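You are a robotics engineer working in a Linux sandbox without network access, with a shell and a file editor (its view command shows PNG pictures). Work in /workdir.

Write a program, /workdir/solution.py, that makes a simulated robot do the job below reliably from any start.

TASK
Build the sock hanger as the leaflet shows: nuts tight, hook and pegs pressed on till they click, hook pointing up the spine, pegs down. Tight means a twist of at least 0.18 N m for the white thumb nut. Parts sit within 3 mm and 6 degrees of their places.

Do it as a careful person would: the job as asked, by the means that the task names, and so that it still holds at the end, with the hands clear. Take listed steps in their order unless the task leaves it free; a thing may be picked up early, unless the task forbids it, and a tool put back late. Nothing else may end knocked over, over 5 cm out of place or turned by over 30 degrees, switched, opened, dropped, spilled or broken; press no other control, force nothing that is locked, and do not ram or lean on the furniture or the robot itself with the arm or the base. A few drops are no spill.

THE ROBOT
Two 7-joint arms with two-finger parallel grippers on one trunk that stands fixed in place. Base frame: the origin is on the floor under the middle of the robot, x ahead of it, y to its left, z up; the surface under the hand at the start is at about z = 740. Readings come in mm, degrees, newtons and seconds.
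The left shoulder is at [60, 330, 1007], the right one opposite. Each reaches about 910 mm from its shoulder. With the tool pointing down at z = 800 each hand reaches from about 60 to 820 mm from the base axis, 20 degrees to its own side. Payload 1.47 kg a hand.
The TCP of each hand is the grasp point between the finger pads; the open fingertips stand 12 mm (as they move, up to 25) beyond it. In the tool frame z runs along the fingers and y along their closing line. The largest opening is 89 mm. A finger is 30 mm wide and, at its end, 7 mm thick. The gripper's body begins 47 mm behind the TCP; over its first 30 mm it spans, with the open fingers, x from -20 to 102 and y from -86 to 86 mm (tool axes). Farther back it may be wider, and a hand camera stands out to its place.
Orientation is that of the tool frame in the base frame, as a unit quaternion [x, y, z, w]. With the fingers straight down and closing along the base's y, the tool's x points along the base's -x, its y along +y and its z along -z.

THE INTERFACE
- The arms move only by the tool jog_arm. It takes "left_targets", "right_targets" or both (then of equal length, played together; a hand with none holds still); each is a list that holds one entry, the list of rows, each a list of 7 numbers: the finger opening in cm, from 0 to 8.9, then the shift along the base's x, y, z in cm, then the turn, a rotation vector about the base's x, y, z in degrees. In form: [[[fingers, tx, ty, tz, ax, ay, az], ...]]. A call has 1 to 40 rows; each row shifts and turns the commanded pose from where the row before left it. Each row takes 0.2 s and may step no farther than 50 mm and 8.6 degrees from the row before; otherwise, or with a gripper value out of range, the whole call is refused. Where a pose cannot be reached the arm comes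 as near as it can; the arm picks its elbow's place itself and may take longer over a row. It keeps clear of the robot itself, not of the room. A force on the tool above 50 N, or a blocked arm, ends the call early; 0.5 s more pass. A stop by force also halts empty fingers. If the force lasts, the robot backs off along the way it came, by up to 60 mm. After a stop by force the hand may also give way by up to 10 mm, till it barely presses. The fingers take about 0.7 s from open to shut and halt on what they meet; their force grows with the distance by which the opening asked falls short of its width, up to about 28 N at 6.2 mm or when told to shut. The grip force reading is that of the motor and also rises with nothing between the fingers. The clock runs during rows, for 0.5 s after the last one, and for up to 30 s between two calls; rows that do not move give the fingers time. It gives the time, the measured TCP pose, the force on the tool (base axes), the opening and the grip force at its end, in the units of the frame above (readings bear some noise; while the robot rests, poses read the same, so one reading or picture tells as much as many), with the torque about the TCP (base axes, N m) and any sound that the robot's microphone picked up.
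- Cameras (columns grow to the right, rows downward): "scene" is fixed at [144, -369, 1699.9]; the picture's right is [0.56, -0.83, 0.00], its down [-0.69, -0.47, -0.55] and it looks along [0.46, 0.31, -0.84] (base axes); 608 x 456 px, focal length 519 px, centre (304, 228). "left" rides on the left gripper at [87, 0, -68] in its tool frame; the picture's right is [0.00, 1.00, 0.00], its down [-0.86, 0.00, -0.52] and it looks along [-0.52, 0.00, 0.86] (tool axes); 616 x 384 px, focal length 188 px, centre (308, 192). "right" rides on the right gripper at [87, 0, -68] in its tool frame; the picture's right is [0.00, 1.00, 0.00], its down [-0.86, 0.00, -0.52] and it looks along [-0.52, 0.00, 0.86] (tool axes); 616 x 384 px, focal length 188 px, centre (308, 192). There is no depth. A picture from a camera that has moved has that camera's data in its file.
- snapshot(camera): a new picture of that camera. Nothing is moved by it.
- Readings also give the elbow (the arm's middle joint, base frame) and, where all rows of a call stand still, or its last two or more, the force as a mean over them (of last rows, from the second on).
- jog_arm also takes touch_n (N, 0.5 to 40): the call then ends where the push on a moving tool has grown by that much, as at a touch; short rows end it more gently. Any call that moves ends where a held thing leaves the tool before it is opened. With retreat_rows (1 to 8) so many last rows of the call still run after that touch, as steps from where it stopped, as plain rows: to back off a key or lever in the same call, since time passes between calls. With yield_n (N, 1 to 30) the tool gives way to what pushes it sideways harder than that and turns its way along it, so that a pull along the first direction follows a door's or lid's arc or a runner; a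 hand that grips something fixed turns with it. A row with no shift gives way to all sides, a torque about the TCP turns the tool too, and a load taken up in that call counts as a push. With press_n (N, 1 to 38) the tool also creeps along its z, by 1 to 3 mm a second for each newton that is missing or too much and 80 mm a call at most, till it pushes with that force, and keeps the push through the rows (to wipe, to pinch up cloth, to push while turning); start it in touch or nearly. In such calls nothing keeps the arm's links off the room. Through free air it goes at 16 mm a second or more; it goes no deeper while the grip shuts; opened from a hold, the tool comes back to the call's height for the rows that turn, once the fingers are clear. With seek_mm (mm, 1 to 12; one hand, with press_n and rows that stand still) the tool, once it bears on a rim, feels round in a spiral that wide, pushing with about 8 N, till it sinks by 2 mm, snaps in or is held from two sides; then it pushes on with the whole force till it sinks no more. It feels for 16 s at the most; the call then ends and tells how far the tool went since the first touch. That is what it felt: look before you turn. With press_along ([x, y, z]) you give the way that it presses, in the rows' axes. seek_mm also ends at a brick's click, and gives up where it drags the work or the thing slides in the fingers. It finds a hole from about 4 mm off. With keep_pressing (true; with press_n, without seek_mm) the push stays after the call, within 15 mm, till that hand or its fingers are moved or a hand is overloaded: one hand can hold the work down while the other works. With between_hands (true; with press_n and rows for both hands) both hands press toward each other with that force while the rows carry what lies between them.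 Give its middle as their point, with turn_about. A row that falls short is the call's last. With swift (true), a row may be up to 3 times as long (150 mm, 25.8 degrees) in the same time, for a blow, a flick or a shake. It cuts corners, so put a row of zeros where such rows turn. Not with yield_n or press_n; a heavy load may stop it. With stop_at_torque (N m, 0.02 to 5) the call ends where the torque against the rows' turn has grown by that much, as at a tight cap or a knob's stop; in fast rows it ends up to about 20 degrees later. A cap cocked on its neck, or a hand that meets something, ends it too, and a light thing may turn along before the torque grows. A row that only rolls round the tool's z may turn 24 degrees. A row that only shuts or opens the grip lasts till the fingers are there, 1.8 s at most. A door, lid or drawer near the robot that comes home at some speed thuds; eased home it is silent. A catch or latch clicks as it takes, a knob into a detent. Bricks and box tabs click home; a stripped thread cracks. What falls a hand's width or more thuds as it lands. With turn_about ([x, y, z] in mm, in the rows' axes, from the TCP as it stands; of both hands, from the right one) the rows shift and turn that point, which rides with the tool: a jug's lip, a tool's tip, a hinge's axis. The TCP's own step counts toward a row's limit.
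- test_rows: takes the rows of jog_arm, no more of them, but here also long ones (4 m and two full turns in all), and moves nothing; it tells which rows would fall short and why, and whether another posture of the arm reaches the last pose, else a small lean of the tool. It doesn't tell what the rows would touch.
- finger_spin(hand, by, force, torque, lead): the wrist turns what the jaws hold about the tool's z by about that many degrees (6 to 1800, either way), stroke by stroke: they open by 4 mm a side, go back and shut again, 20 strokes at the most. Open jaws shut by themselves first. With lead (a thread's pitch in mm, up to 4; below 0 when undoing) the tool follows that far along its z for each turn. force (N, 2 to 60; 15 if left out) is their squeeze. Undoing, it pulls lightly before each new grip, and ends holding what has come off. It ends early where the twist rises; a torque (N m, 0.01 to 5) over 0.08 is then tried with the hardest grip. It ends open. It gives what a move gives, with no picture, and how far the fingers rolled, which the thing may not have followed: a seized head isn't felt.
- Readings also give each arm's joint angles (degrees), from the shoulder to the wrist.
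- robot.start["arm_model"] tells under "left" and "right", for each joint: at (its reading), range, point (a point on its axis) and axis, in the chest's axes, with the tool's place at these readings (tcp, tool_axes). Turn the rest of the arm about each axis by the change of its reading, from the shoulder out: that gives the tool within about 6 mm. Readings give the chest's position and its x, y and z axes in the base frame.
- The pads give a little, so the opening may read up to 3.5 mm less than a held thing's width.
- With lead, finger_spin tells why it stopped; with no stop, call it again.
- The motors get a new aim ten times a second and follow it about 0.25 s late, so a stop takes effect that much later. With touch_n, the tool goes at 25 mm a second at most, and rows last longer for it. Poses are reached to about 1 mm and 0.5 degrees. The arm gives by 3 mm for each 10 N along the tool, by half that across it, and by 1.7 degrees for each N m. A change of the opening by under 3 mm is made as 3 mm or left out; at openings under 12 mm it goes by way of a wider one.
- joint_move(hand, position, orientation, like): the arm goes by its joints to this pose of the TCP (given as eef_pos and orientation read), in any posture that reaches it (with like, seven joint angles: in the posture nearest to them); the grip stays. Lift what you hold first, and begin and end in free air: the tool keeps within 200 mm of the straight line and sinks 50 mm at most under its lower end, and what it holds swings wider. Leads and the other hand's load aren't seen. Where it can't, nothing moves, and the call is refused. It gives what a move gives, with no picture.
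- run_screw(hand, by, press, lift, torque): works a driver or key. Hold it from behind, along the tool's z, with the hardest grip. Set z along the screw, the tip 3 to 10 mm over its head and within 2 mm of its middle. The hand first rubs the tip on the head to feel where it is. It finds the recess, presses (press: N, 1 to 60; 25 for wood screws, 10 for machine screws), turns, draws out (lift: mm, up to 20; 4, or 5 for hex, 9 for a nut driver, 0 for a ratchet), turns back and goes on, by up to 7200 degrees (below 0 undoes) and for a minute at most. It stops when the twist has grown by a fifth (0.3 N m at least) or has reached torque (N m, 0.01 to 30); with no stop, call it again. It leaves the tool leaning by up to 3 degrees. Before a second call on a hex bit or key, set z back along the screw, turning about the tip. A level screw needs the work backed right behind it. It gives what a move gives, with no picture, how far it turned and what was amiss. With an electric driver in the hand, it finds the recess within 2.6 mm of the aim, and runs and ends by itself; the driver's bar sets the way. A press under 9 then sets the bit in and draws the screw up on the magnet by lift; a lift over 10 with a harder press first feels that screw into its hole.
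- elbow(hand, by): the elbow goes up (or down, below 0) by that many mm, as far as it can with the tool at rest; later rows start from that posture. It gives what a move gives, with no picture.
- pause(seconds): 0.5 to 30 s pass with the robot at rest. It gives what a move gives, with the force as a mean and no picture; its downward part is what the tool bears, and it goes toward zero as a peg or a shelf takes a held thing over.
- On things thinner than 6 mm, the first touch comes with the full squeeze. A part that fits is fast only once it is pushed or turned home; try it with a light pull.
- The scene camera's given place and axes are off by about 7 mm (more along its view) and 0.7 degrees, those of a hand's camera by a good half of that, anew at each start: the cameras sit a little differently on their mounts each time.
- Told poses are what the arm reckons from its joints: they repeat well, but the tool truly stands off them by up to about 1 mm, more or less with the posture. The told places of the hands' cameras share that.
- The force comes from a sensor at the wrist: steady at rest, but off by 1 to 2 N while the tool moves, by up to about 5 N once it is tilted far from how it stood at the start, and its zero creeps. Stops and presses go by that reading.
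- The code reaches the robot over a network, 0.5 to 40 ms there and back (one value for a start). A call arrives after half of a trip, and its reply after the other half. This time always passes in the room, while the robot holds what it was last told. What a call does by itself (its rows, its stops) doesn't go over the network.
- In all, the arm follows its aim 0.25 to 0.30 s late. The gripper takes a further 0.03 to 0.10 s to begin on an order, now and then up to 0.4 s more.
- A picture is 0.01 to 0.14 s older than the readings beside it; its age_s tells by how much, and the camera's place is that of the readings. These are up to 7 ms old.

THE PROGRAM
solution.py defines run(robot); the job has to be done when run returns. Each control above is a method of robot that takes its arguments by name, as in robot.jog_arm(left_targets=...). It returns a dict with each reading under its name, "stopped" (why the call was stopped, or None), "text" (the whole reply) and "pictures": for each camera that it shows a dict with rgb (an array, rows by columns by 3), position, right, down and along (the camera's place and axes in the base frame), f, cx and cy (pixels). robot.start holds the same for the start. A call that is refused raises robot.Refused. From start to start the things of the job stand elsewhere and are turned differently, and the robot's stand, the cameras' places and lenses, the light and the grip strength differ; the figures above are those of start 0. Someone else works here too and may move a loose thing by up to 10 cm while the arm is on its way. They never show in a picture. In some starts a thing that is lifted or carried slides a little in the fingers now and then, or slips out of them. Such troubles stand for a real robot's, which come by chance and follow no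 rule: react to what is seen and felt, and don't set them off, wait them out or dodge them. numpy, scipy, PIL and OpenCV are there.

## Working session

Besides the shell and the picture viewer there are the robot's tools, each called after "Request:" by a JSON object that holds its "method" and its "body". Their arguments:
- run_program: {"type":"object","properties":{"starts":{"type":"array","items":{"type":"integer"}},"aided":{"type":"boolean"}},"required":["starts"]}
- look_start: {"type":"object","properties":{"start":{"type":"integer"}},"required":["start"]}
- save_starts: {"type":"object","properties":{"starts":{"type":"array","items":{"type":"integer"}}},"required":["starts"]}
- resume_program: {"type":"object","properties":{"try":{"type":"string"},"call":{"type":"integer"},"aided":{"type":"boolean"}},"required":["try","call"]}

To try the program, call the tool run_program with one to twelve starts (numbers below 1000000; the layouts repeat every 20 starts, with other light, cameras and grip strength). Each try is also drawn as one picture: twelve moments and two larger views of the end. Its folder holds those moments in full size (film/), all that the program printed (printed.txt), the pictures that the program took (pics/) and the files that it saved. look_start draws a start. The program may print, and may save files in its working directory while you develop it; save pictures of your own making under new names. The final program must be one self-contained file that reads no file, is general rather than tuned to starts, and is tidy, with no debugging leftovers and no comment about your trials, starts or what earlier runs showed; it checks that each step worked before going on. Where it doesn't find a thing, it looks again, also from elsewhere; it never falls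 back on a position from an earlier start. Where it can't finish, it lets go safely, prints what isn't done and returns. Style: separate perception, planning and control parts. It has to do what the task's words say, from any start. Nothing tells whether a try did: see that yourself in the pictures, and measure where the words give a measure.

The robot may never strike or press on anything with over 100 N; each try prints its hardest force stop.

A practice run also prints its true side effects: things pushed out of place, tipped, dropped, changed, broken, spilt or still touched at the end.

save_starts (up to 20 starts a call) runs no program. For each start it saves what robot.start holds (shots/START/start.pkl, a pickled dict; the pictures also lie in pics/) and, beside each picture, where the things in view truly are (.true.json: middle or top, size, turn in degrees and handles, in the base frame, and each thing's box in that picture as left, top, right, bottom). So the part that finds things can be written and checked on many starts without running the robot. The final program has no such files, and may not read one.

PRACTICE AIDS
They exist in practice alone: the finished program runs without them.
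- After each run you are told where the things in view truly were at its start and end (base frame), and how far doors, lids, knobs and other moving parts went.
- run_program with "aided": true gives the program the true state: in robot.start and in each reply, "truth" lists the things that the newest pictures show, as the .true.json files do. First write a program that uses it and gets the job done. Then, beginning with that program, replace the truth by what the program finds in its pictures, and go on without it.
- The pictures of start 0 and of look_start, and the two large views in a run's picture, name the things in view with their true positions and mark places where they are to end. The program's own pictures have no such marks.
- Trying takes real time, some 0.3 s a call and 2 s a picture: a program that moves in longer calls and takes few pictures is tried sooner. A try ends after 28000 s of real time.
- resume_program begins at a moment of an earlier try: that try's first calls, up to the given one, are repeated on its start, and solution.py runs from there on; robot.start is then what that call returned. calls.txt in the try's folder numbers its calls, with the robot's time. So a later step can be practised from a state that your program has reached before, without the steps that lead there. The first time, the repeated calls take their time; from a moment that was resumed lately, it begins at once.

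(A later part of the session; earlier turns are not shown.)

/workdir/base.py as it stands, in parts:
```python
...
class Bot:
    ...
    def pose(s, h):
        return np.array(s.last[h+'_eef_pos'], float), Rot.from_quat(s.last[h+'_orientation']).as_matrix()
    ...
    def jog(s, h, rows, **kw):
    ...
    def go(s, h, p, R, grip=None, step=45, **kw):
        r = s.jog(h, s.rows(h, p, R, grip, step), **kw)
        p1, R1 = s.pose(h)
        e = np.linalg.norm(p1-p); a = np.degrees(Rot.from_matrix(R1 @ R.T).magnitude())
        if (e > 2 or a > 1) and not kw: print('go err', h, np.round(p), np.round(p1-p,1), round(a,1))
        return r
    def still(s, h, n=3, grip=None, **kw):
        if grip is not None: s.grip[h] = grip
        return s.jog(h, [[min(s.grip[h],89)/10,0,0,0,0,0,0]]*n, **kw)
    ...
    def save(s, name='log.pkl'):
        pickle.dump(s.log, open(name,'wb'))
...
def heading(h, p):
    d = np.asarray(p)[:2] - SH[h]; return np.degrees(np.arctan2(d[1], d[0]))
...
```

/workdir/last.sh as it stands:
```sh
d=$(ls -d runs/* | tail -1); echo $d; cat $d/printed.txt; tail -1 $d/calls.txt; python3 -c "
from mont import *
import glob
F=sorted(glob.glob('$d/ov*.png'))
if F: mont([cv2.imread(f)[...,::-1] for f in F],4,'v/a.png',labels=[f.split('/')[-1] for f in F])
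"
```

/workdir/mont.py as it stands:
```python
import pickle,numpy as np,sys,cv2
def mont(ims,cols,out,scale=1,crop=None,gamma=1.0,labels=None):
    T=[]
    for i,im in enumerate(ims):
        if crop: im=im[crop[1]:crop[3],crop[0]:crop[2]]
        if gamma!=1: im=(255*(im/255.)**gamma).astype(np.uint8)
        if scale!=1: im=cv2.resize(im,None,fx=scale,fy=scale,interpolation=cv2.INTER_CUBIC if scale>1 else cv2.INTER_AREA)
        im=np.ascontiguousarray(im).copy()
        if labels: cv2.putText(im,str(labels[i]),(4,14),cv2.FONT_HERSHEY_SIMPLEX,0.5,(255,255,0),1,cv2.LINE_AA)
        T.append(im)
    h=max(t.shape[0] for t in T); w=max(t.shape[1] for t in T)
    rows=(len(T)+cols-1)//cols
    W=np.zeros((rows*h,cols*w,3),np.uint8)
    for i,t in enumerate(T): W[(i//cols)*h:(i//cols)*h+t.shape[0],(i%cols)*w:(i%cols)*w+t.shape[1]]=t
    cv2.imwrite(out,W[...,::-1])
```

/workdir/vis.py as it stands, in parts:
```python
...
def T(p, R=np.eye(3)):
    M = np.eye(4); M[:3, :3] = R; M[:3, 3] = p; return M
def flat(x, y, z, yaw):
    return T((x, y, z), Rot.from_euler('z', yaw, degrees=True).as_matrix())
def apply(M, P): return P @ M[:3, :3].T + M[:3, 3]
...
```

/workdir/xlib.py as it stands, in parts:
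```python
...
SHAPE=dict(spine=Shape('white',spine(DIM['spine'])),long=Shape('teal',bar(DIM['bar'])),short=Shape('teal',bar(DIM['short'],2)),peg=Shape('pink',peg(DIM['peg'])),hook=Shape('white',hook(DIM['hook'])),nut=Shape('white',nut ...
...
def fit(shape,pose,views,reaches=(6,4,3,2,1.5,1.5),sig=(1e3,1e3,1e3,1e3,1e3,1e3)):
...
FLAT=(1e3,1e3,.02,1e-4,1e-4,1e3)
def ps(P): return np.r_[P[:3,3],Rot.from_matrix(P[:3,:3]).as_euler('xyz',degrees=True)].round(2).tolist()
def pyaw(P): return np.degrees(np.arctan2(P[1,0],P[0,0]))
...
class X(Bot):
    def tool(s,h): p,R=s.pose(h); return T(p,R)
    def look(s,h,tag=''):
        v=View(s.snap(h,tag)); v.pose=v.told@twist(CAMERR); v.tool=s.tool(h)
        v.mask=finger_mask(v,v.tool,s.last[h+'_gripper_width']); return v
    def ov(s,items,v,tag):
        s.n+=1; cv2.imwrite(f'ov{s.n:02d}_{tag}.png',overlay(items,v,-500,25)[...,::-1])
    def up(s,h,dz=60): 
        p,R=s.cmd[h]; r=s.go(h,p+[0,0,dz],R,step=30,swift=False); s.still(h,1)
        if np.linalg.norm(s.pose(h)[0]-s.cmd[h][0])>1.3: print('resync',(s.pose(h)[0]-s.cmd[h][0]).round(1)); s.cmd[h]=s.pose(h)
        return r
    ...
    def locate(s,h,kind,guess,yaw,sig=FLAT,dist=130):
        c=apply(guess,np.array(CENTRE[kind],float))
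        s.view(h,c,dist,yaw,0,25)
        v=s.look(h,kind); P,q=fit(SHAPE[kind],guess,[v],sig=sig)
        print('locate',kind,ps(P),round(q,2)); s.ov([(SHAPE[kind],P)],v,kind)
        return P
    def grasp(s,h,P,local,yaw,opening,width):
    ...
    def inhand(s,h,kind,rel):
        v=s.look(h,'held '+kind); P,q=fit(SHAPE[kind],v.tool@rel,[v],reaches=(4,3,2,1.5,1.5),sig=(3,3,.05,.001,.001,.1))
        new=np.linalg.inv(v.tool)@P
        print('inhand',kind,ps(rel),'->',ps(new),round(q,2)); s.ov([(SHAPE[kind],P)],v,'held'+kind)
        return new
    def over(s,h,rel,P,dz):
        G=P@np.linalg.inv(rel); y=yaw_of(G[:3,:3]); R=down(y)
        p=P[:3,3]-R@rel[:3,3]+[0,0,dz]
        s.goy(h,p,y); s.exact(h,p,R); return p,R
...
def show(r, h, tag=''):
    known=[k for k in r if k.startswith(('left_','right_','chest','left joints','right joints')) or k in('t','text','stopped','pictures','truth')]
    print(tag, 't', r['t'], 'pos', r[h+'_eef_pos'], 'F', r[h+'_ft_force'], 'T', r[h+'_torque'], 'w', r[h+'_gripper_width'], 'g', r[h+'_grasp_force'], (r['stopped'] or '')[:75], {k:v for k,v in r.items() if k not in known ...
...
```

View /workdir/v/a.png

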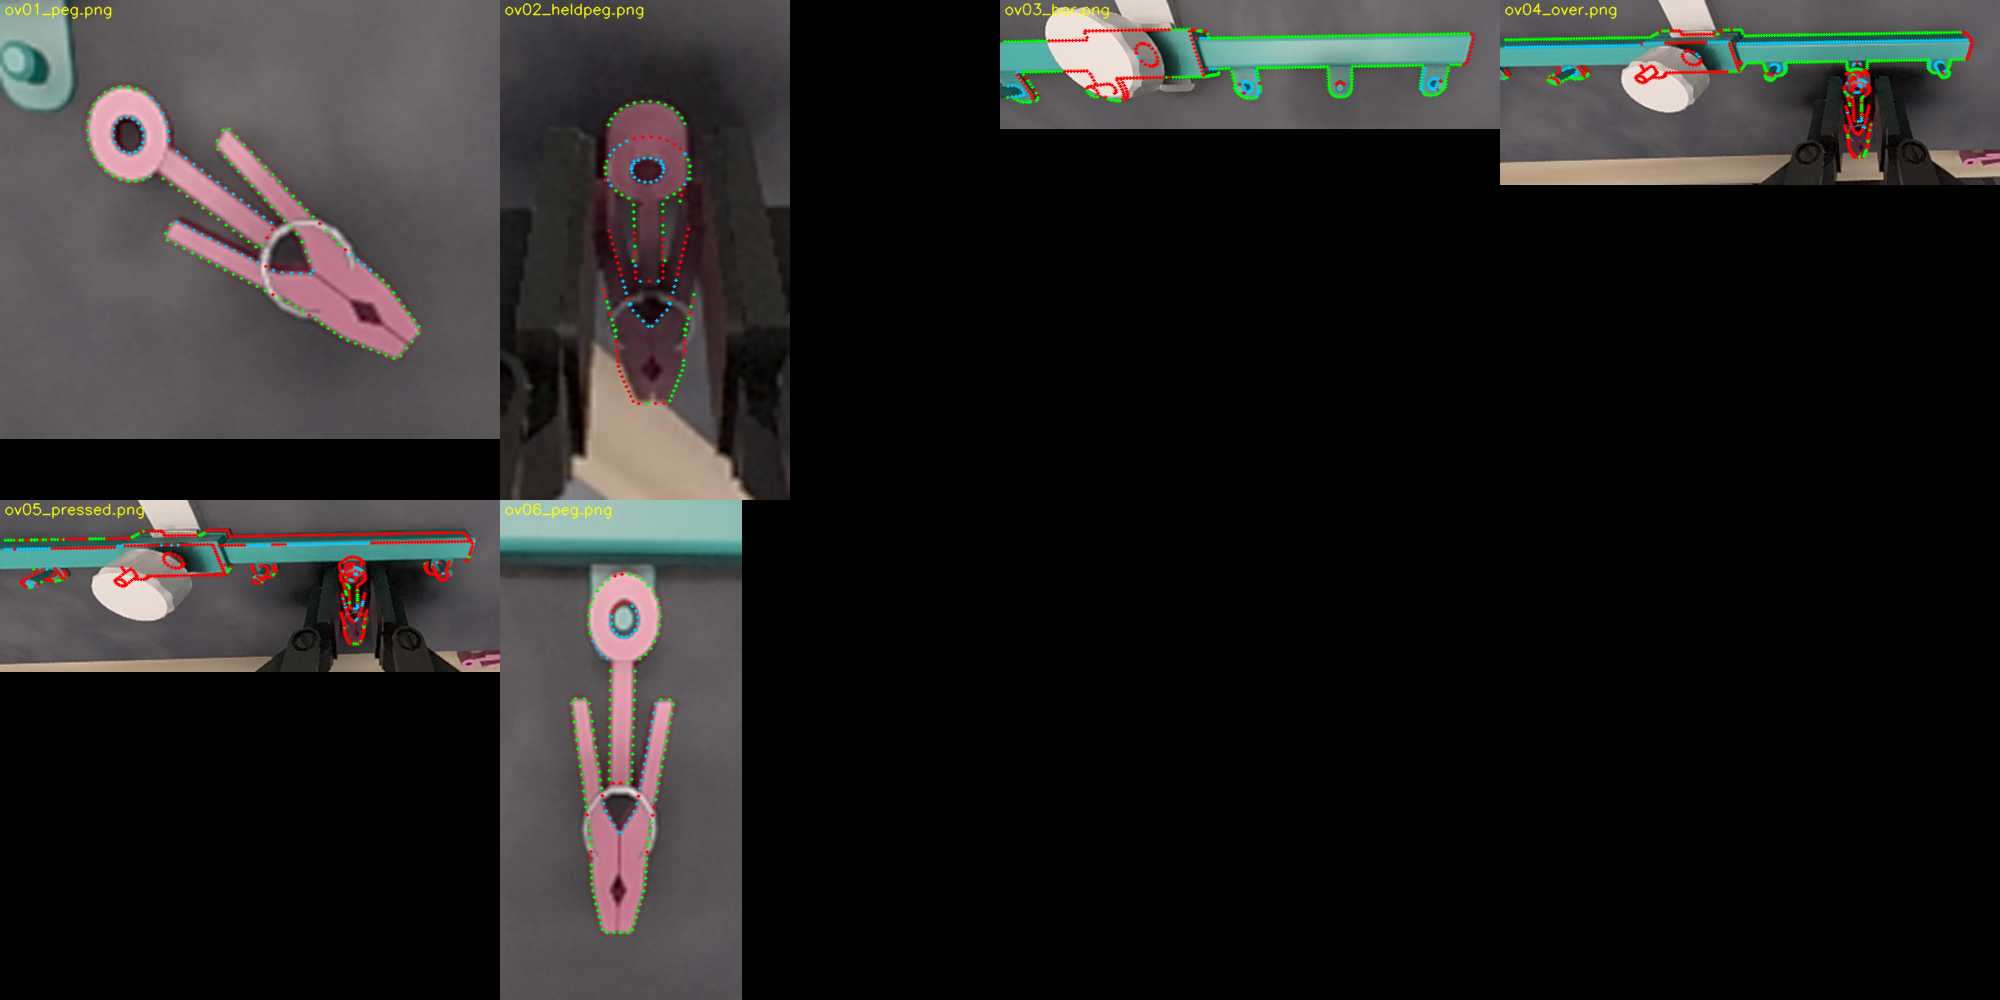

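```bash
cd /workdir && cat > exp.py <<'EOF'
def pegtruth(b,P): print('  truth',[(t['centre'],t['yaw'],t.get('tilt')) for t in b.log[-1]['truth'] if np.linalg.norm(np.array(t['centre'])-P[:3,3])<45])
def run(robot):
    b = X(robot); h='left'; b.grip[h]=0
    b.still(h,1,grip=40); b.up(h,60)
    P=b.locate(h,'peg',flat(524,-125,750,-34)@T((0,25.7,0)),180,dist=120)
    rel=b.grasp(h,P,(0,-13,1.5),pyaw(P)-90,32,19)
    rel=b.inhand(h,'peg',rel)
    B=flat(566,46,750,-91)
    G=B@T((85,-15,0))
    b.over(h,rel,T((-60,0,0))@G,25)
    v=b.look(h,'bar'); B,q=fit(SHAPE['long'],B,[v],sig=FLAT); print('bar',ps(B),q)
    G=B@T((85,-15,0))
    for dx,dy in ((1.2,0),(-1.2,0),(0,1.2),(0,-1.2),(2,0),(0,2),(0,0)):
        p,R=b.over(h,rel,T((dx,dy,0))@G,13)
        a=(apply(b.tool(h),rel[:3,3])-G[:3,3]).round(1)
        r=b.go(h,p-[0,0,9],R,step=1.5,touch_n=2.5)
        print((dx,dy),a,'hole at',(apply(b.tool(h),rel[:3,3])-G[:3,3]).round(1),r[h+'_ft_force'])
        if dx or dy: b.go(h,p,R,step=5)
    for f in (12,18,24,30,38):
        r=b.still(h,5,press_n=f); show(r,h,str(f)+str((apply(b.tool(h),rel[:3,3])-G[:3,3]).round(1)))
        if 'click' in r['text']: print(r['text'][-300:]); break
    v=b.look(h,'pressed'); b.ov([(SHAPE['long'],B),(SHAPE['peg'],v.tool@rel)],v,'pressed')
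    b.still(h,1,grip=30); b.up(h,50)
    b.locate(h,'peg',G,180,dist=120); pegtruth(b,G)
    P=b.locate(h,'hook',flat(533,286,750,-80)@T((0,-33,0)),180,dist=140)
    rel=b.grasp(h,P,(0,0,6),pyaw(P)-90,34,18)
    rel=b.inhand(h,'hook',rel)
    S=flat(629,45,750,-90.5)
    G=S@T((0,68.5,0))
    b.over(h,rel,T((-60,0,0))@G,45)
    v=b.look(h,'spine'); B,q=fit(SHAPE['short'],S@T((0,26.7,0)),[v],sig=FLAT); print('short',ps(B),q); b.ov([(SHAPE['short'],B)],v,'bar')
    G=B@T((0,68.5-26.7,0))
    p,R=b.over(h,rel,G,14)
    v=b.look(h,'over'); b.ov([(SHAPE['spine'],B@T((0,-26.7,0))),(SHAPE['hook'],v.tool@rel)],v,'over')
    for i in range(8):
        r=b.jog(h,[[0,0,0,-.2,0,0,0],[0]*7]); show(r,h,str((apply(b.tool(h),rel[:3,3])-G[:3,3]).round(1)))
        if r['stopped'] or r[h+'_ft_force'][2]>3: break
    r=b.still(h,5,press_n=8,seek_mm=3); show(r,h,'seek'+str((apply(b.tool(h),rel[:3,3])-G[:3,3]).round(1)))
    for f in (12,18,24,30,38):
        r=b.still(h,5,press_n=f); show(r,h,str(f)+str((apply(b.tool(h),rel[:3,3])-G[:3,3]).round(1)))
        if 'click' in r['text']: print(r['text'][-300:]); break
    b.still(h,1,grip=30); b.up(h,50)
    b.locate(h,'hook',G,180,dist=140); pegtruth(b,G)
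    b.save()
EOF
cat base.py vis.py xlib.py exp.py > solution.py
```

```text
(no output)
```

Request:
{"method": "resume_program", "body": {"try": "008_start0", "call": 148, "aided": true}}

```text
start 0: the program ran to its end; ended at 292 s after 87 calls; force stops 0; side effects: none; picture: runs/012_start0/film.png
truly, at the start (base frame, mm): white hanger spine middle [680.0, 2.0, 763.0], turned -13.0 degrees; short teal bar middle [693.0, 455.0, 756.0], turned 148.0 degrees; long teal bar middle [653.0, 326.0, 757.0], turned -2.0 degrees; white thumb nut middle [679.0, 144.0, 759.0], turned 124.0 degrees; pink hanger peg middle [767.0, -69.0, 756.0], turned 58.0 degrees; pink hanger peg middle [627.0, -310.0, 756.0], turned 63.0 degrees; pink hanger peg middle [623.0, -400.0, 746.0], turned 80.0 degrees; pink hanger peg middle [734.0, -345.0, 746.0], turned 106.0 degrees; white thumb nut middle [537.0, 191.0, 759.0], turned -104.0 degrees; pink hanger peg middle [639.0, -121.0, 756.0], turned 84.0 degrees; pink hanger peg middle [743.0, -279.0, 756.0], turned -84.0 degrees; pink hanger peg middle [450.0, -156.0, 746.0], turned 8.0 degrees; pink hanger peg middle [545.0, -303.0, 756.0], turned -30.0 degrees; pink hanger peg middle [524.0, -125.0, 756.0], turned -34.0 degrees; pink hanger peg middle [523.0, -218.0, 756.0], turned -54.0 degrees; white hanger hook middle [490.0, 125.0, 758.0], turned -79.0 degrees
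truly, at the end (base frame, mm): white hanger spine middle [634.0, 39.0, 763.0], turned -91.0 degrees; short teal bar middle [654.0, 38.0, 757.0], turned -91.0 degrees; long teal bar middle [566.0, 39.0, 757.0], turned -91.0 degrees; white thumb nut middle [572.0, 39.0, 780.0], turned 128.0 degrees; pink hanger peg middle [767.0, -69.0, 756.0], turned 58.0 degrees; pink hanger peg middle [627.0, -310.0, 756.0], turned 63.0 degrees; pink hanger peg middle [623.0, -400.0, 746.0], turned 80.0 degrees; pink hanger peg middle [734.0, -345.0, 746.0], turned 106.0 degrees; white thumb nut middle [593.0, 216.0, 759.0], turned -106.0 degrees; pink hanger peg middle [639.0, -121.0, 756.0], turned 84.0 degrees; pink hanger peg middle [743.0, -279.0, 756.0], turned -83.0 degrees; pink hanger peg middle [450.0, -156.0, 746.0], turned 8.0 degrees; pink hanger peg middle [545.0, -303.0, 756.0], turned -30.0 degrees; pink hanger peg middle [529.0, -44.0, 757.0], turned -94.0 degrees; pink hanger peg middle [523.0, -219.0, 756.0], turned -54.0 degrees; white hanger hook middle [735.0, 38.0, 758.0], turned -90.0 degrees
-1. ] t 235.9 pos [539.3, -41.9, 775.6] F [-8.7, 8.0, 36.2] T [0.4, 0.5, 0.01] w 18.9 g 27.9  
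resync [ -3.7   2.6 -24.5]
locate peg [549.02, -40.33, 750.0, -0.0, -0.0, -93.15] 0.08
  truth [([528.0, -42.0, 757.0], -91.0, 2)]
locate hook [500.42, 279.58, 750.0, 0.0, -0.0, -79.59] 0.93
down t 246.1 pos [500.4, 279.5, 780.7] F [0.3, -0.1, 0.2] T [0.02, 0.05, -0.01] w 33.5 g 0.0  
shut t 247.2 pos [500.4, 279.5, 780.6] F [0.3, -0.2, 0.2] T [0.02, 0.05, -0.01] w 18.0 g 27.8  
lifted t 248.2 pos [500.1, 279.5, 826.0] F [0.2, -0.3, -0.2] T [0.04, 0.04, -0.01] w 18.0 g 27.5  
inhand hook [-0.02, -0.08, 30.6, 179.89, -0.01, 89.92] -> [0.33, 0.64, 30.61, 179.88, -0.02, 89.1] 0.75
   off [-0.8  0.6 -0.9]
short [654.84, 43.15, 750.0, -0.0, 0.0, -90.25] 0.721348902333692
[ 0.   0.3 11.8] t 255.7 pos [696.3, 43.9, 792.4] F [0.2, -0.1, 0.2] T [0.01, 0.02, -0.01] w 18.0 g 28.2  
[-0.1  0.2 10. ] t 256.6 pos [696.2, 43.8, 790.6] F [0.6, -0.2, 0.0] T [0.03, 0.09, 0.0] w 18.0 g 28.7  
[0.  0.3 7.3] t 257.5 pos [696.3, 43.9, 787.9] F [0.4, -0.1, 0.2] T [0.0, 0.05, -0.01] w 18.0 g 28.2  
[0.  0.2 5.5] t 258.4 pos [696.3, 43.8, 786.1] F [0.2, -0.1, -0.1] T [0.0, 0.04, 0.0] w 18.0 g 27.5  
[0.1 0.1 3.2] t 259.4 pos [696.4, 43.7, 783.8] F [0.2, -0.1, 0.2] T [0.01, 0.03, 0.0] w 18.0 g 27.5  
[0.  0.2 1.9] t 260.3 pos [696.3, 43.8, 782.5] F [-0.3, -0.2, 0.6] T [0.01, -0.02, 0.0] w 18.0 g 28.0  
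[ 0.3 -0.   1.9] t 261.2 pos [696.5, 43.6, 782.5] F [-0.9, 0.1, 2.9] T [0.04, 0.01, 0.0] w 18.0 g 27.6  
[ 1.  -0.2  1.7] t 262.1 pos [697.2, 43.4, 782.3] F [-1.5, 0.4, 5.4] T [0.07, 0.08, 0.0] w 18.0 g 27.8  
seek[ 1.5 -3.5  1.6] t 278.8 pos [697.4, 40.0, 782.2] F [0.7, 2.0, 8.1] T [0.07, 0.09, 0.0] w 18.0 g 28.0  {'the left tool went since the first touch': [0.3, -3.3, -0.1]}
12[ 1.9 -4.2  1.5] t 280.3 pos [697.7, 39.5, 782.1] F [-0.9, 2.2, 11.6] T [0.1, 0.15, -0.01] w 18.0 g 27.9  
18[ 2.9 -4.8  1.3] t 281.8 pos [698.5, 38.9, 781.9] F [-1.6, 2.9, 17.4] T [0.14, 0.14, -0.01] w 18.0 g 27.7  
24[ 3.4 -5.3  1.1] t 283.4 pos [698.9, 38.5, 781.7] F [-3.9, 3.5, 23.2] T [0.14, 0.15, -0.01] w 18.0 g 28.3  
30[ 4.2 -5.9  1. ] t 284.9 pos [699.7, 37.9, 781.6] F [-6.7, 4.3, 29.1] T [0.2, 0.25, 0.0] w 18.0 g 28.0  
38[ 5.2 -6.5  0.2] t 286.4 pos [700.8, 37.4, 780.8] F [-6.9, 5.0, 36.9] T [0.27, 0.65, -0.03] w 18.0 g 28.1  {'heard': 'snap'}
resync [ -6.8   2.  -32.7]
locate hook [696.89, 43.08, 750.0, -0.0, 0.0, -90.69] 0.11
  truth [([654.0, 38.0, 757.0], -91.0, 0), ([735.0, 38.0, 758.0], -90.0, 0)]
```

```bash
cd /workdir; sh last.sh | head -24 | cut -c1-300
```

```text
runs/012_start0
resync [-1.6  0.9 -4.8]
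locate peg [538.1, -103.99, 750.0, -0.0, 0.0, -34.21] 0.96
down t 196.3 pos [530.7, -114.4, 776.7] F [0.0, 0.0, 0.2] T [0.01, 0.0, -0.01] w 31.9 g 0.1  
shut t 197.4 pos [530.7, -114.4, 776.8] F [-0.1, -0.1, 0.3] T [0.01, 0.0, -0.01] w 18.9 g 28.2  
lifted t 198.5 pos [530.9, -114.2, 821.9] F [0.4, -0.2, 0.2] T [0.03, 0.06, -0.01] w 18.9 g 27.4  
inhand peg [12.89, 0.27, 26.74, -179.74, 0.01, 90.0] -> [13.34, -0.39, 26.74, -179.74, 0.01, 89.25] 0.61
bar [565.45, 45.35, 750.0, -0.0, -0.0, -91.13] 0.6680705282855396
(1.2, 0) [ 1.2  0.1 13.3] hole at [ 1.2 -0.2  9.1] [0.1, 0.1, 0.4]
(-1.2, 0) [-1.   0.3 13. ] hole at [-0.8  0.3  8.6] [0.0, 0.0, 0.5]
   off [-0.7 -1.1  0.2]
(0, 1.2) [-0.7  0.3 13.2] hole at [-0.3  1.2  4.4] [0.3, -0.3, 0.3]
   off [-0.7 -0.3  0.9]
(0, -1.2) [-0.7 -1.3 13.9] hole at [-0.4 -1.4 10. ] [0.0, -0.3, 0.7]
(2, 0) [ 1.4  0.  13.3] hole at [ 1.7 -0.2  9.9] [0.3, 0.0, 0.3]
(0, 2) [ 0.5  2.5 13.3] hole at [0.6 2.2 3.9] [0.2, -0.2, -0.1]
(0, 0) [ 0.7  0.4 13.2] hole at [1.  0.1 9.2] [-0.3, -0.2, 0.2]
12[ 1.1 -0.6  1.1] t 229.9 pos [536.3, -39.8, 777.7] F [-3.5, 2.7, 11.7] T [0.07, 0.12, -0.01] w 18.9 g 27.7  
18[ 1.8 -1.5  1.1] t 231.4 pos [537.0, -40.7, 777.7] F [-6.0, 4.4, 19.1] T [0.11, 0.17, 0.01] w 18.9 g 28.0  
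24[ 3.3 -2.5  0.8] t 232.9 pos [538.4, -41.6, 777.4] F [-5.1, 4.7, 23.6] T [0.1, 0.13, 0.0] w 18.9 g 27.5  
30[ 4.  -2.7 -0.9] t 234.4 pos [539.1, -41.8, 775.7] F [-8.0, 6.6, 29.9] T [0.24, 0.27, 0.01] w 18.9 g 28.0  
38[ 4.1 -2.8 -1. ] t 235.9 pos [539.3, -41.9, 775.6] F [-8.7, 8.0, 36.2] T [0.4, 0.5, 0.01] w 18.9 g 27.9  
resync [ -3.7   2.6 -24.5]
locate peg [549.02, -40.33, 750.0, -0.0, -0.0, -93.15] 0.08
```

```bash
cd /workdir && cat > exp.py <<'EOF'
def pegtruth(b,P): print('  truth',[(t['centre'],t['yaw'],t.get('tilt')) for t in b.log[-1]['truth'] if np.linalg.norm(np.array(t['centre'])-P[:3,3])<45])
def press(b,h,G,slant,steps):
    p,R=b.cmd[h]
    b.still(h,1,grip=28); b.up(h,18); b.still(h,1,grip=0)
    p=apply(G,np.array([0,-9,15+25.3])); b.go(h,p,R); b.still(h,1)
    a=np.radians(heading(h,p)); d=np.array([-slant*np.cos(a),-slant*np.sin(a),-1])
    for s in steps:
        r=b.jog(h,[[0,*(d*s/20),0,0,0]]*2+[[0]*7]); show(r,h,'press'+str((b.pose(h)[0]-p).round(1)))
        if r.get('heard') or r['stopped'] or r[h+'_ft_force'][2]>40: break
    b.go(h,p+[0,0,10],R,step=20); b.still(h,1); print('back',(b.pose(h)[0]-b.cmd[h][0]).round(1))
def run(robot):
    b = X(robot); h='left'; b.grip[h]=0
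    b.still(h,1,grip=40); b.up(h,60)
    B=flat(566,46,750,-91)
    for guess,pin,off in ((flat(524,-125,750,-34),85,(0,1.2,0)),(flat(639,-121,750,84),36,(1.8,-1,0))):
        P=b.locate(h,'peg',guess@T((0,25.7,0)),200,dist=120)
        rel=b.grasp(h,P,(0,-13,1.5),pyaw(P)-90,32,19)
        rel=b.inhand(h,'peg',rel)
        G=B@T((pin,-15,0))
        b.over(h,rel,T((-60,0,0))@G,35)
        v=b.look(h,'bar'); B,q=fit(SHAPE['long'],B,[v],sig=FLAT); print('bar',ps(B),q)
        G=B@T((pin,-15,0))
        p,R=b.over(h,rel,T(off)@G,12); b.look(h,'over')
        r=b.still(h,5,press_n=5,seek_mm=3); show(r,h,'seek'+str((apply(b.tool(h),rel[:3,3])-G[:3,3]).round(1)))
        G=T(np.r_[(apply(b.tool(h),rel[:3,3])-G[:3,3])[:2],0])@G
        press(b,h,G,.35,[6,5,5,5,5,5,5,4])
        P=b.locate(h,'peg',G,180,dist=120); pegtruth(b,G)
    rel=b.grasp(h,P,(0,-40,1.5),pyaw(P)-90,26,12) if 0 else None
    g=apply(P,np.array([0,-45,2+25.3])); y=pyaw(P)-90
    b.goy(h,g+[0,0,30],y,grip=22); b.goy(h,g,y)
    for i in range(4):
        r=b.jog(h,[[2.2,0,.3,0,0,0,0],[2.2]+[0]*6]); show(r,h,'side')
    b.up(h,50); b.locate(h,'peg',G,180,dist=120); pegtruth(b,G)
    b.save()
EOF
cat base.py vis.py xlib.py exp.py > solution.py
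```

```text
(no output)
```

Request:
{"method": "resume_program", "body": {"try": "008_start0", "call": 148, "aided": true}}

```text
start 0: the program ran to its end; ended at 270 s after 75 calls; force stops 0; side effects: none; picture: runs/013_start0/film.png
truly, at the start (base frame, mm): white hanger spine middle [680.0, 2.0, 763.0], turned -13.0 degrees; short teal bar middle [693.0, 455.0, 756.0], turned 148.0 degrees; long teal bar middle [653.0, 326.0, 757.0], turned -2.0 degrees; white thumb nut middle [679.0, 144.0, 759.0], turned 124.0 degrees; pink hanger peg middle [767.0, -69.0, 756.0], turned 58.0 degrees; pink hanger peg middle [627.0, -310.0, 756.0], turned 63.0 degrees; pink hanger peg middle [623.0, -400.0, 746.0], turned 80.0 degrees; pink hanger peg middle [734.0, -345.0, 746.0], turned 106.0 degrees; white thumb nut middle [537.0, 191.0, 759.0], turned -104.0 degrees; pink hanger peg middle [639.0, -121.0, 756.0], turned 84.0 degrees; pink hanger peg middle [743.0, -279.0, 756.0], turned -84.0 degrees; pink hanger peg middle [450.0, -156.0, 746.0], turned 8.0 degrees; pink hanger peg middle [545.0, -303.0, 756.0], turned -30.0 degrees; pink hanger peg middle [524.0, -125.0, 756.0], turned -34.0 degrees; pink hanger peg middle [523.0, -218.0, 756.0], turned -54.0 degrees; white hanger hook middle [490.0, 125.0, 758.0], turned -79.0 degrees
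truly, at the end (base frame, mm): white hanger spine middle [626.0, 45.0, 763.0], turned -92.0 degrees; short teal bar middle [646.0, 44.0, 757.0], turned -90.0 degrees; long teal bar middle [558.0, 48.0, 757.0], turned -94.0 degrees; white thumb nut middle [564.0, 47.0, 780.0], turned 127.0 degrees; pink hanger peg middle [767.0, -69.0, 756.0], turned 58.0 degrees; pink hanger peg middle [627.0, -310.0, 756.0], turned 63.0 degrees; pink hanger peg middle [623.0, -400.0, 746.0], turned 80.0 degrees; pink hanger peg middle [734.0, -345.0, 746.0], turned 106.0 degrees; white thumb nut middle [593.0, 216.0, 759.0], turned -106.0 degrees; pink hanger peg middle [521.0, 14.0, 756.0], turned -93.0 degrees; pink hanger peg middle [743.0, -279.0, 756.0], turned -83.0 degrees; pink hanger peg middle [450.0, -156.0, 746.0], turned 8.0 degrees; pink hanger peg middle [545.0, -303.0, 756.0], turned -30.0 degrees; pink hanger peg middle [517.0, -34.0, 756.0], turned -95.0 degrees; pink hanger peg middle [523.0, -218.0, 756.0], turned -54.0 degrees; black parts board middle [615.0, 58.0, 745.0], turned -90.0 degrees
4.2, 36.0] T [0.12, 0.13, -0.04] w 0.0 g 22.2  {'heard': 'snap'}
back [-0.3  0.  -0.2]
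locate peg [548.13, -39.32, 750.0, -0.0, -0.0, -91.5] 0.91
  truth [([523.0, -38.0, 756.0], -92.0, 0)]
locate peg [612.45, -119.02, 750.0, -0.0, 0.0, 84.27] 0.91
   off [0.4 1.  0.3]
down t 231.8 pos [626.6, -120.3, 777.4] F [0.3, 0.0, 0.4] T [0.0, 0.05, 0.0] w 31.9 g 0.0  
shut t 232.7 pos [626.5, -120.3, 777.4] F [0.3, -0.1, 0.3] T [0.0, 0.05, -0.01] w 18.9 g 27.5  
lifted t 233.8 pos [625.0, -119.6, 822.0] F [0.3, 0.1, 0.2] T [-0.01, 0.05, 0.0] w 18.9 g 28.1  
inhand peg [14.21, -0.22, 27.34, -179.78, -0.24, 90.11] -> [14.36, -0.91, 27.34, -179.78, -0.24, 89.21] 0.56
go err left [475.   9. 812.] 178.0942444616601 [ 1.7 -1.   1. ] 0.1 [68.5, 26.6, -33.1, 113.8, 20.1, 45.4, 22.0]
   off [ 1.9 -1.   0.8]
bar [564.31, 45.29, 750.0, -0.0, -0.0, -90.85] 0.7434379378596516
go err left [536.   8. 789.] 178.36230267739458 [ 2.2 -1.2  0.4] 0.3 [59.4, 37.3, -29.5, 100.9, 24.0, 48.1, 17.1]
   off [ 1.8 -0.7  0.4]
seek[ 0.9 -3.8  0.7] t 249.5 pos [535.6, 5.3, 778.2] F [-0.1, -0.1, 2.2] T [0.02, -0.04, 0.0] w 18.9 g 27.8 stopped in row 5 (left hand): it sank and bears again, or is held from two  {'the left tool went since the first touch': [-2.9, -1.7, -9.1], 'stopped in row 5 (left hand)': 'it sank and bears again, or is held from two sides; the commanded pose is now the measured one'}
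press[ 0.1  0.5 -2.5] t 255.7 pos [540.8, 6.4, 787.8] F [-0.1, 0.4, 6.8] T [0.02, 0.02, 0.0] w 0.0 g 22.3  
press[-0.   0.5 -2.7] t 256.8 pos [540.7, 6.4, 787.6] F [0.5, 0.0, 11.7] T [0.01, -0.05, 0.01] w 0.0 g 21.9  
press[ 0.2  0.5 -2.9] t 257.9 pos [540.9, 6.4, 787.4] F [-1.2, 0.1, 18.4] T [0.0, -0.07, 0.0] w 0.0 g 22.1  
press[ 0.2  0.6 -3.5] t 259.0 pos [540.9, 6.5, 786.8] F [-3.7, 1.7, 26.0] T [0.07, -0.1, 0.0] w 0.0 g 21.6  {'heard': 'snap'}
back [ 0.2 -0.2  0.2]
locate peg [547.02, 5.67, 750.0, -0.0, -0.0, -90.03] 0.93
  truth [([557.0, 42.0, 757.0], -91.0, 0), ([522.0, 6.0, 756.0], -90.0, 0)]
side t 264.3 pos [502.7, 9.0, 777.3] F [0.2, -0.2, 0.1] T [0.02, 0.02, 0.0] w 22.0 g 0.0  
side t 265.2 pos [502.3, 11.2, 777.1] F [0.3, -0.4, -0.1] T [0.03, 0.04, 0.0] w 22.0 g 0.3  
side t 266.1 pos [502.2, 15.2, 777.1] F [0.5, -0.2, -0.1] T [0.01, 0.08, -0.01] w 22.0 g 0.4  
side t 267.1 pos [502.0, 17.5, 777.0] F [0.2, -0.2, -0.2] T [0.0, 0.04, -0.01] w 22.0 g 0.1  
locate peg [549.55, 4.25, 750.0, -0.0, -0.0, -94.53] 0.2
  truth [([558.0, 48.0, 757.0], -94.0, 0), ([521.0, 14.0, 756.0], -93.0, 0)]
```

```bash
cd /workdir; sh last.sh | head -24 | cut -c1-300
```

```text
runs/013_start0
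resync [-2.2  1.  -4.6]
locate peg [537.69, -104.2, 750.0, -0.0, -0.0, -34.29] 0.96
down t 196.2 pos [530.7, -114.9, 777.4] F [-0.2, 0.0, 0.0] T [0.01, -0.03, -0.01] w 31.9 g 0.1  
shut t 197.1 pos [530.7, -115.0, 777.4] F [-0.1, -0.1, 0.0] T [0.02, -0.03, -0.02] w 18.9 g 27.6  
lifted t 198.2 pos [530.7, -114.7, 822.5] F [0.3, -0.2, -0.1] T [0.03, 0.04, 0.0] w 18.9 g 27.6  
inhand peg [12.98, -0.19, 27.34, -179.75, 0.26, 89.98] -> [13.91, -0.39, 27.34, -179.75, 0.27, 89.2] 0.54
bar [565.43, 45.14, 750.0, -0.0, -0.0, -91.11] 0.7090314722074901
seek[ 1.5 -0.2  1.2] t 207.1 pos [536.2, -39.7, 778.5] F [0.3, -0.2, 0.9] T [0.01, 0.05, -0.01] w 18.9 g 28.1 stopped in row 5 (left hand): it sank and bears again, or is held from two  {'the left tool went since the first touch': [0.2, -0.7, -6.9], 'stopped in row 5 (left hand)': 'it sank and bears
press[-0.4  0.3 -2.6] t 212.8 pos [540.9, -39.3, 787.7] F [0.0, -0.6, 4.3] T [0.07, -0.02, -0.01] w 0.0 g 22.1  
press[-0.5  0.3 -2.8] t 214.0 pos [540.8, -39.3, 787.5] F [-0.6, 0.2, 10.6] T [0.07, -0.02, 0.0] w 0.0 g 22.4  
press[-0.6  0.4 -3. ] t 215.1 pos [540.7, -39.2, 787.3] F [-0.4, 0.4, 16.6] T [0.05, -0.07, 0.01] w 0.0 g 22.1  
press[-0.6  0.4 -3.1] t 216.2 pos [540.7, -39.2, 787.2] F [-2.8, 2.1, 24.1] T [0.12, 0.04, -0.01] w 0.0 g 22.1  
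press[-0.7  0.3 -3. ] t 217.3 pos [540.6, -39.3, 787.3] F [-3.0, 2.8, 30.1] T [0.12, 0.11, -0.04] w 0.0 g 21.6  
press[-0.7  0.3 -3.5] t 218.4 pos [540.6, -39.3, 786.8] F [-4.9, 4.2, 36.0] T [0.12, 0.13, -0.04] w 0.0 g 22.2  {'heard': 'snap'}
back [-0.3  0.  -0.2]
locate peg [548.13, -39.32, 750.0, -0.0, -0.0, -91.5] 0.91
  truth [([523.0, -38.0, 756.0], -92.0, 0)]
locate peg [612.45, -119.02, 750.0, -0.0, 0.0, 84.27] 0.91
   off [0.4 1.  0.3]
down t 231.8 pos [626.6, -120.3, 777.4] F [0.3, 0.0, 0.4] T [0.0, 0.05, 0.0] w 31.9 g 0.0  
shut t 232.7 pos [626.5, -120.3, 777.4] F [0.3, -0.1, 0.3] T [0.0, 0.05, -0.01] w 18.9 g 27.5  
lifted t 233.8 pos [625.0, -119.6, 822.0] F [0.3, 0.1, 0.2] T [-0.01, 0.05, 0.0] w 18.9 g 28.1  
inhand peg [14.21, -0.22, 27.34, -179.78, -0.24, 90.11] -> [14.36, -0.91, 27.34, -179.78, -0.24, 89.21] 0.56
```

```bash
cd /workdir && cat > t2.py <<'EOF'
import json,pickle,numpy as np
np.set_printoptions(suppress=True,precision=2,linewidth=200)
def truth(s):
    D={}
    for c in ('scene','left','right'):
        d=json.load(open(f'shots/{s}/pics/000_{c}.true.json'))
        for t in (d if isinstance(d,list) else d['things']): D[(t['name'],tuple(t.get('centre',t.get('top'))))]=t
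    return list(D.values())
if __name__=='__main__':
  for s in range(20):
    st=pickle.load(open(f'shots/{s}/start.pkl','rb'))
    T=truth(s)
    print(s,len(T),[(t['name'][:11],t.get('centre'),t.get('size'),t.get('yaw')) for t in T if not any(k in t['name'] for k in('peg','bar','nut','hook','spine'))],st['left_eef_pos'],st['right_eef_pos'],sorted({t['centre'][2] for t in T if 'peg' in t['name']}))
  m=st['arm_model']['right']
  print(m if not isinstance(m,dict) else '\n'.join(f'{k}: {v}' for k,v in m.items()))
EOF
python3 t2.py
```

```text
0 16 [] [382.3, 85.7, 1089.0] [446.3, -271.4, 1012.1] [746.0, 756.0]
1 16 [] [462.0, 268.0, 999.9] [446.3, -123.1, 1010.7] [746.0, 748.0, 752.0, 756.0]
2 16 [] [441.5, 272.3, 1029.3] [424.9, -184.6, 1031.5] [746.0, 750.0, 756.0]
3 16 [] [470.8, 194.8, 997.6] [412.9, -210.0, 1052.2] [746.0, 756.0]
4 16 [] [349.9, 175.5, 1096.1] [457.4, -71.9, 995.0] [746.0, 750.0, 754.0, 756.0]
5 16 [] [388.9, 43.3, 1066.4] [397.6, -385.5, 1092.0] [746.0, 756.0]
6 16 [] [445.4, 127.0, 1061.1] [555.9, -341.3, 995.5] [746.0, 755.0, 756.0]
7 16 [] [450.7, 104.7, 990.8] [414.5, -336.4, 1031.3] [746.0, 756.0]
8 16 [] [455.9, 192.8, 1041.8] [527.8, -209.7, 994.4] [746.0, 756.0]
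9 16 [] [465.5, 261.8, 1012.5] [439.5, -144.5, 1007.4] [746.0, 748.0, 756.0]
10 16 [] [450.5, 105.7, 1023.7] [374.5, -272.4, 1065.8] [746.0, 748.0, 756.0]
11 16 [] [370.6, 277.6, 1096.4] [451.0, -103.7, 994.3] [746.0, 750.0, 756.0]
12 16 [] [455.5, 85.8, 987.8] [391.0, -247.9, 1065.9] [746.0, 750.0, 751.0, 752.0, 756.0]
13 16 [] [445.9, 124.4, 1046.4] [379.5, -264.3, 1066.5] [746.0, 756.0]
14 16 [] [410.8, 212.9, 1029.6] [412.6, -210.4, 1049.1] [746.0, 748.0, 756.0]
15 16 [] [425.1, 182.6, 1074.9] [437.6, -152.8, 1012.0] [746.0, 748.0, 751.0, 752.0, 756.0]
16 16 [] [456.8, 69.9, 998.5] [362.0, -288.6, 1092.1] [746.0, 748.0, 756.0]
17 16 [] [445.5, 268.7, 1070.9] [428.4, -174.8, 999.0] [746.0, 756.0]
18 16 [] [458.0, 65.3, 1011.6] [459.5, -403.5, 989.9] [746.0, 751.0, 754.0, 756.0]
19 16 [] [441.9, 263.1, 1011.9] [427.0, -177.9, 1062.6] [746.0, 756.0]
at: [83.36, -27.05, -48.65, 116.94, -20.19, 82.12, -139.21]
range: [[-175.0, 175.0], [-116.0, 118.0], [-175.0, 175.0], [-3.0, 181.0], [-175.0, 175.0], [-95.0, 178.0], [-175.0, 175.0]]
point: [[60.0, -330.0, 0.0], [60.0, -330.0, 0.0], [44.6, -462.4, 260.9], [87.3, -436.2, 276.7], [368.8, -227.9, 302.4], [368.8, -227.9, 302.4], [426.4, -178.1, 205.5]]
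axis: [[0.0, 0.0, 1.0], [-0.9933, 0.1156, 0.0], [-0.0526, -0.4517, 0.8906], [-0.579, 0.7404, 0.3414], [0.7492, 0.6484, -0.1356], [-0.6545, 0.7561, -0.0005], [0.0015, 0.0006, -1.0]]
slides: [False, False, False, False, False, False, False]
tcp: [426.7, -178.0, 55.7]
tool_axes: [[-1.0, -0.0015, -0.0015], [-0.0015, 1.0, 0.0006], [0.0015, 0.0006, -1.0]]
```

```bash
cd /workdir && python3 -c "
from mont import *
mont([cv2.imread(f'shots/{s}/pics/000_scene.png')[...,::-1] for s in range(20)],5,'v/b.png',scale=.55,gamma=.8,labels=list(range(20)))"
```

```text
(no output)
```

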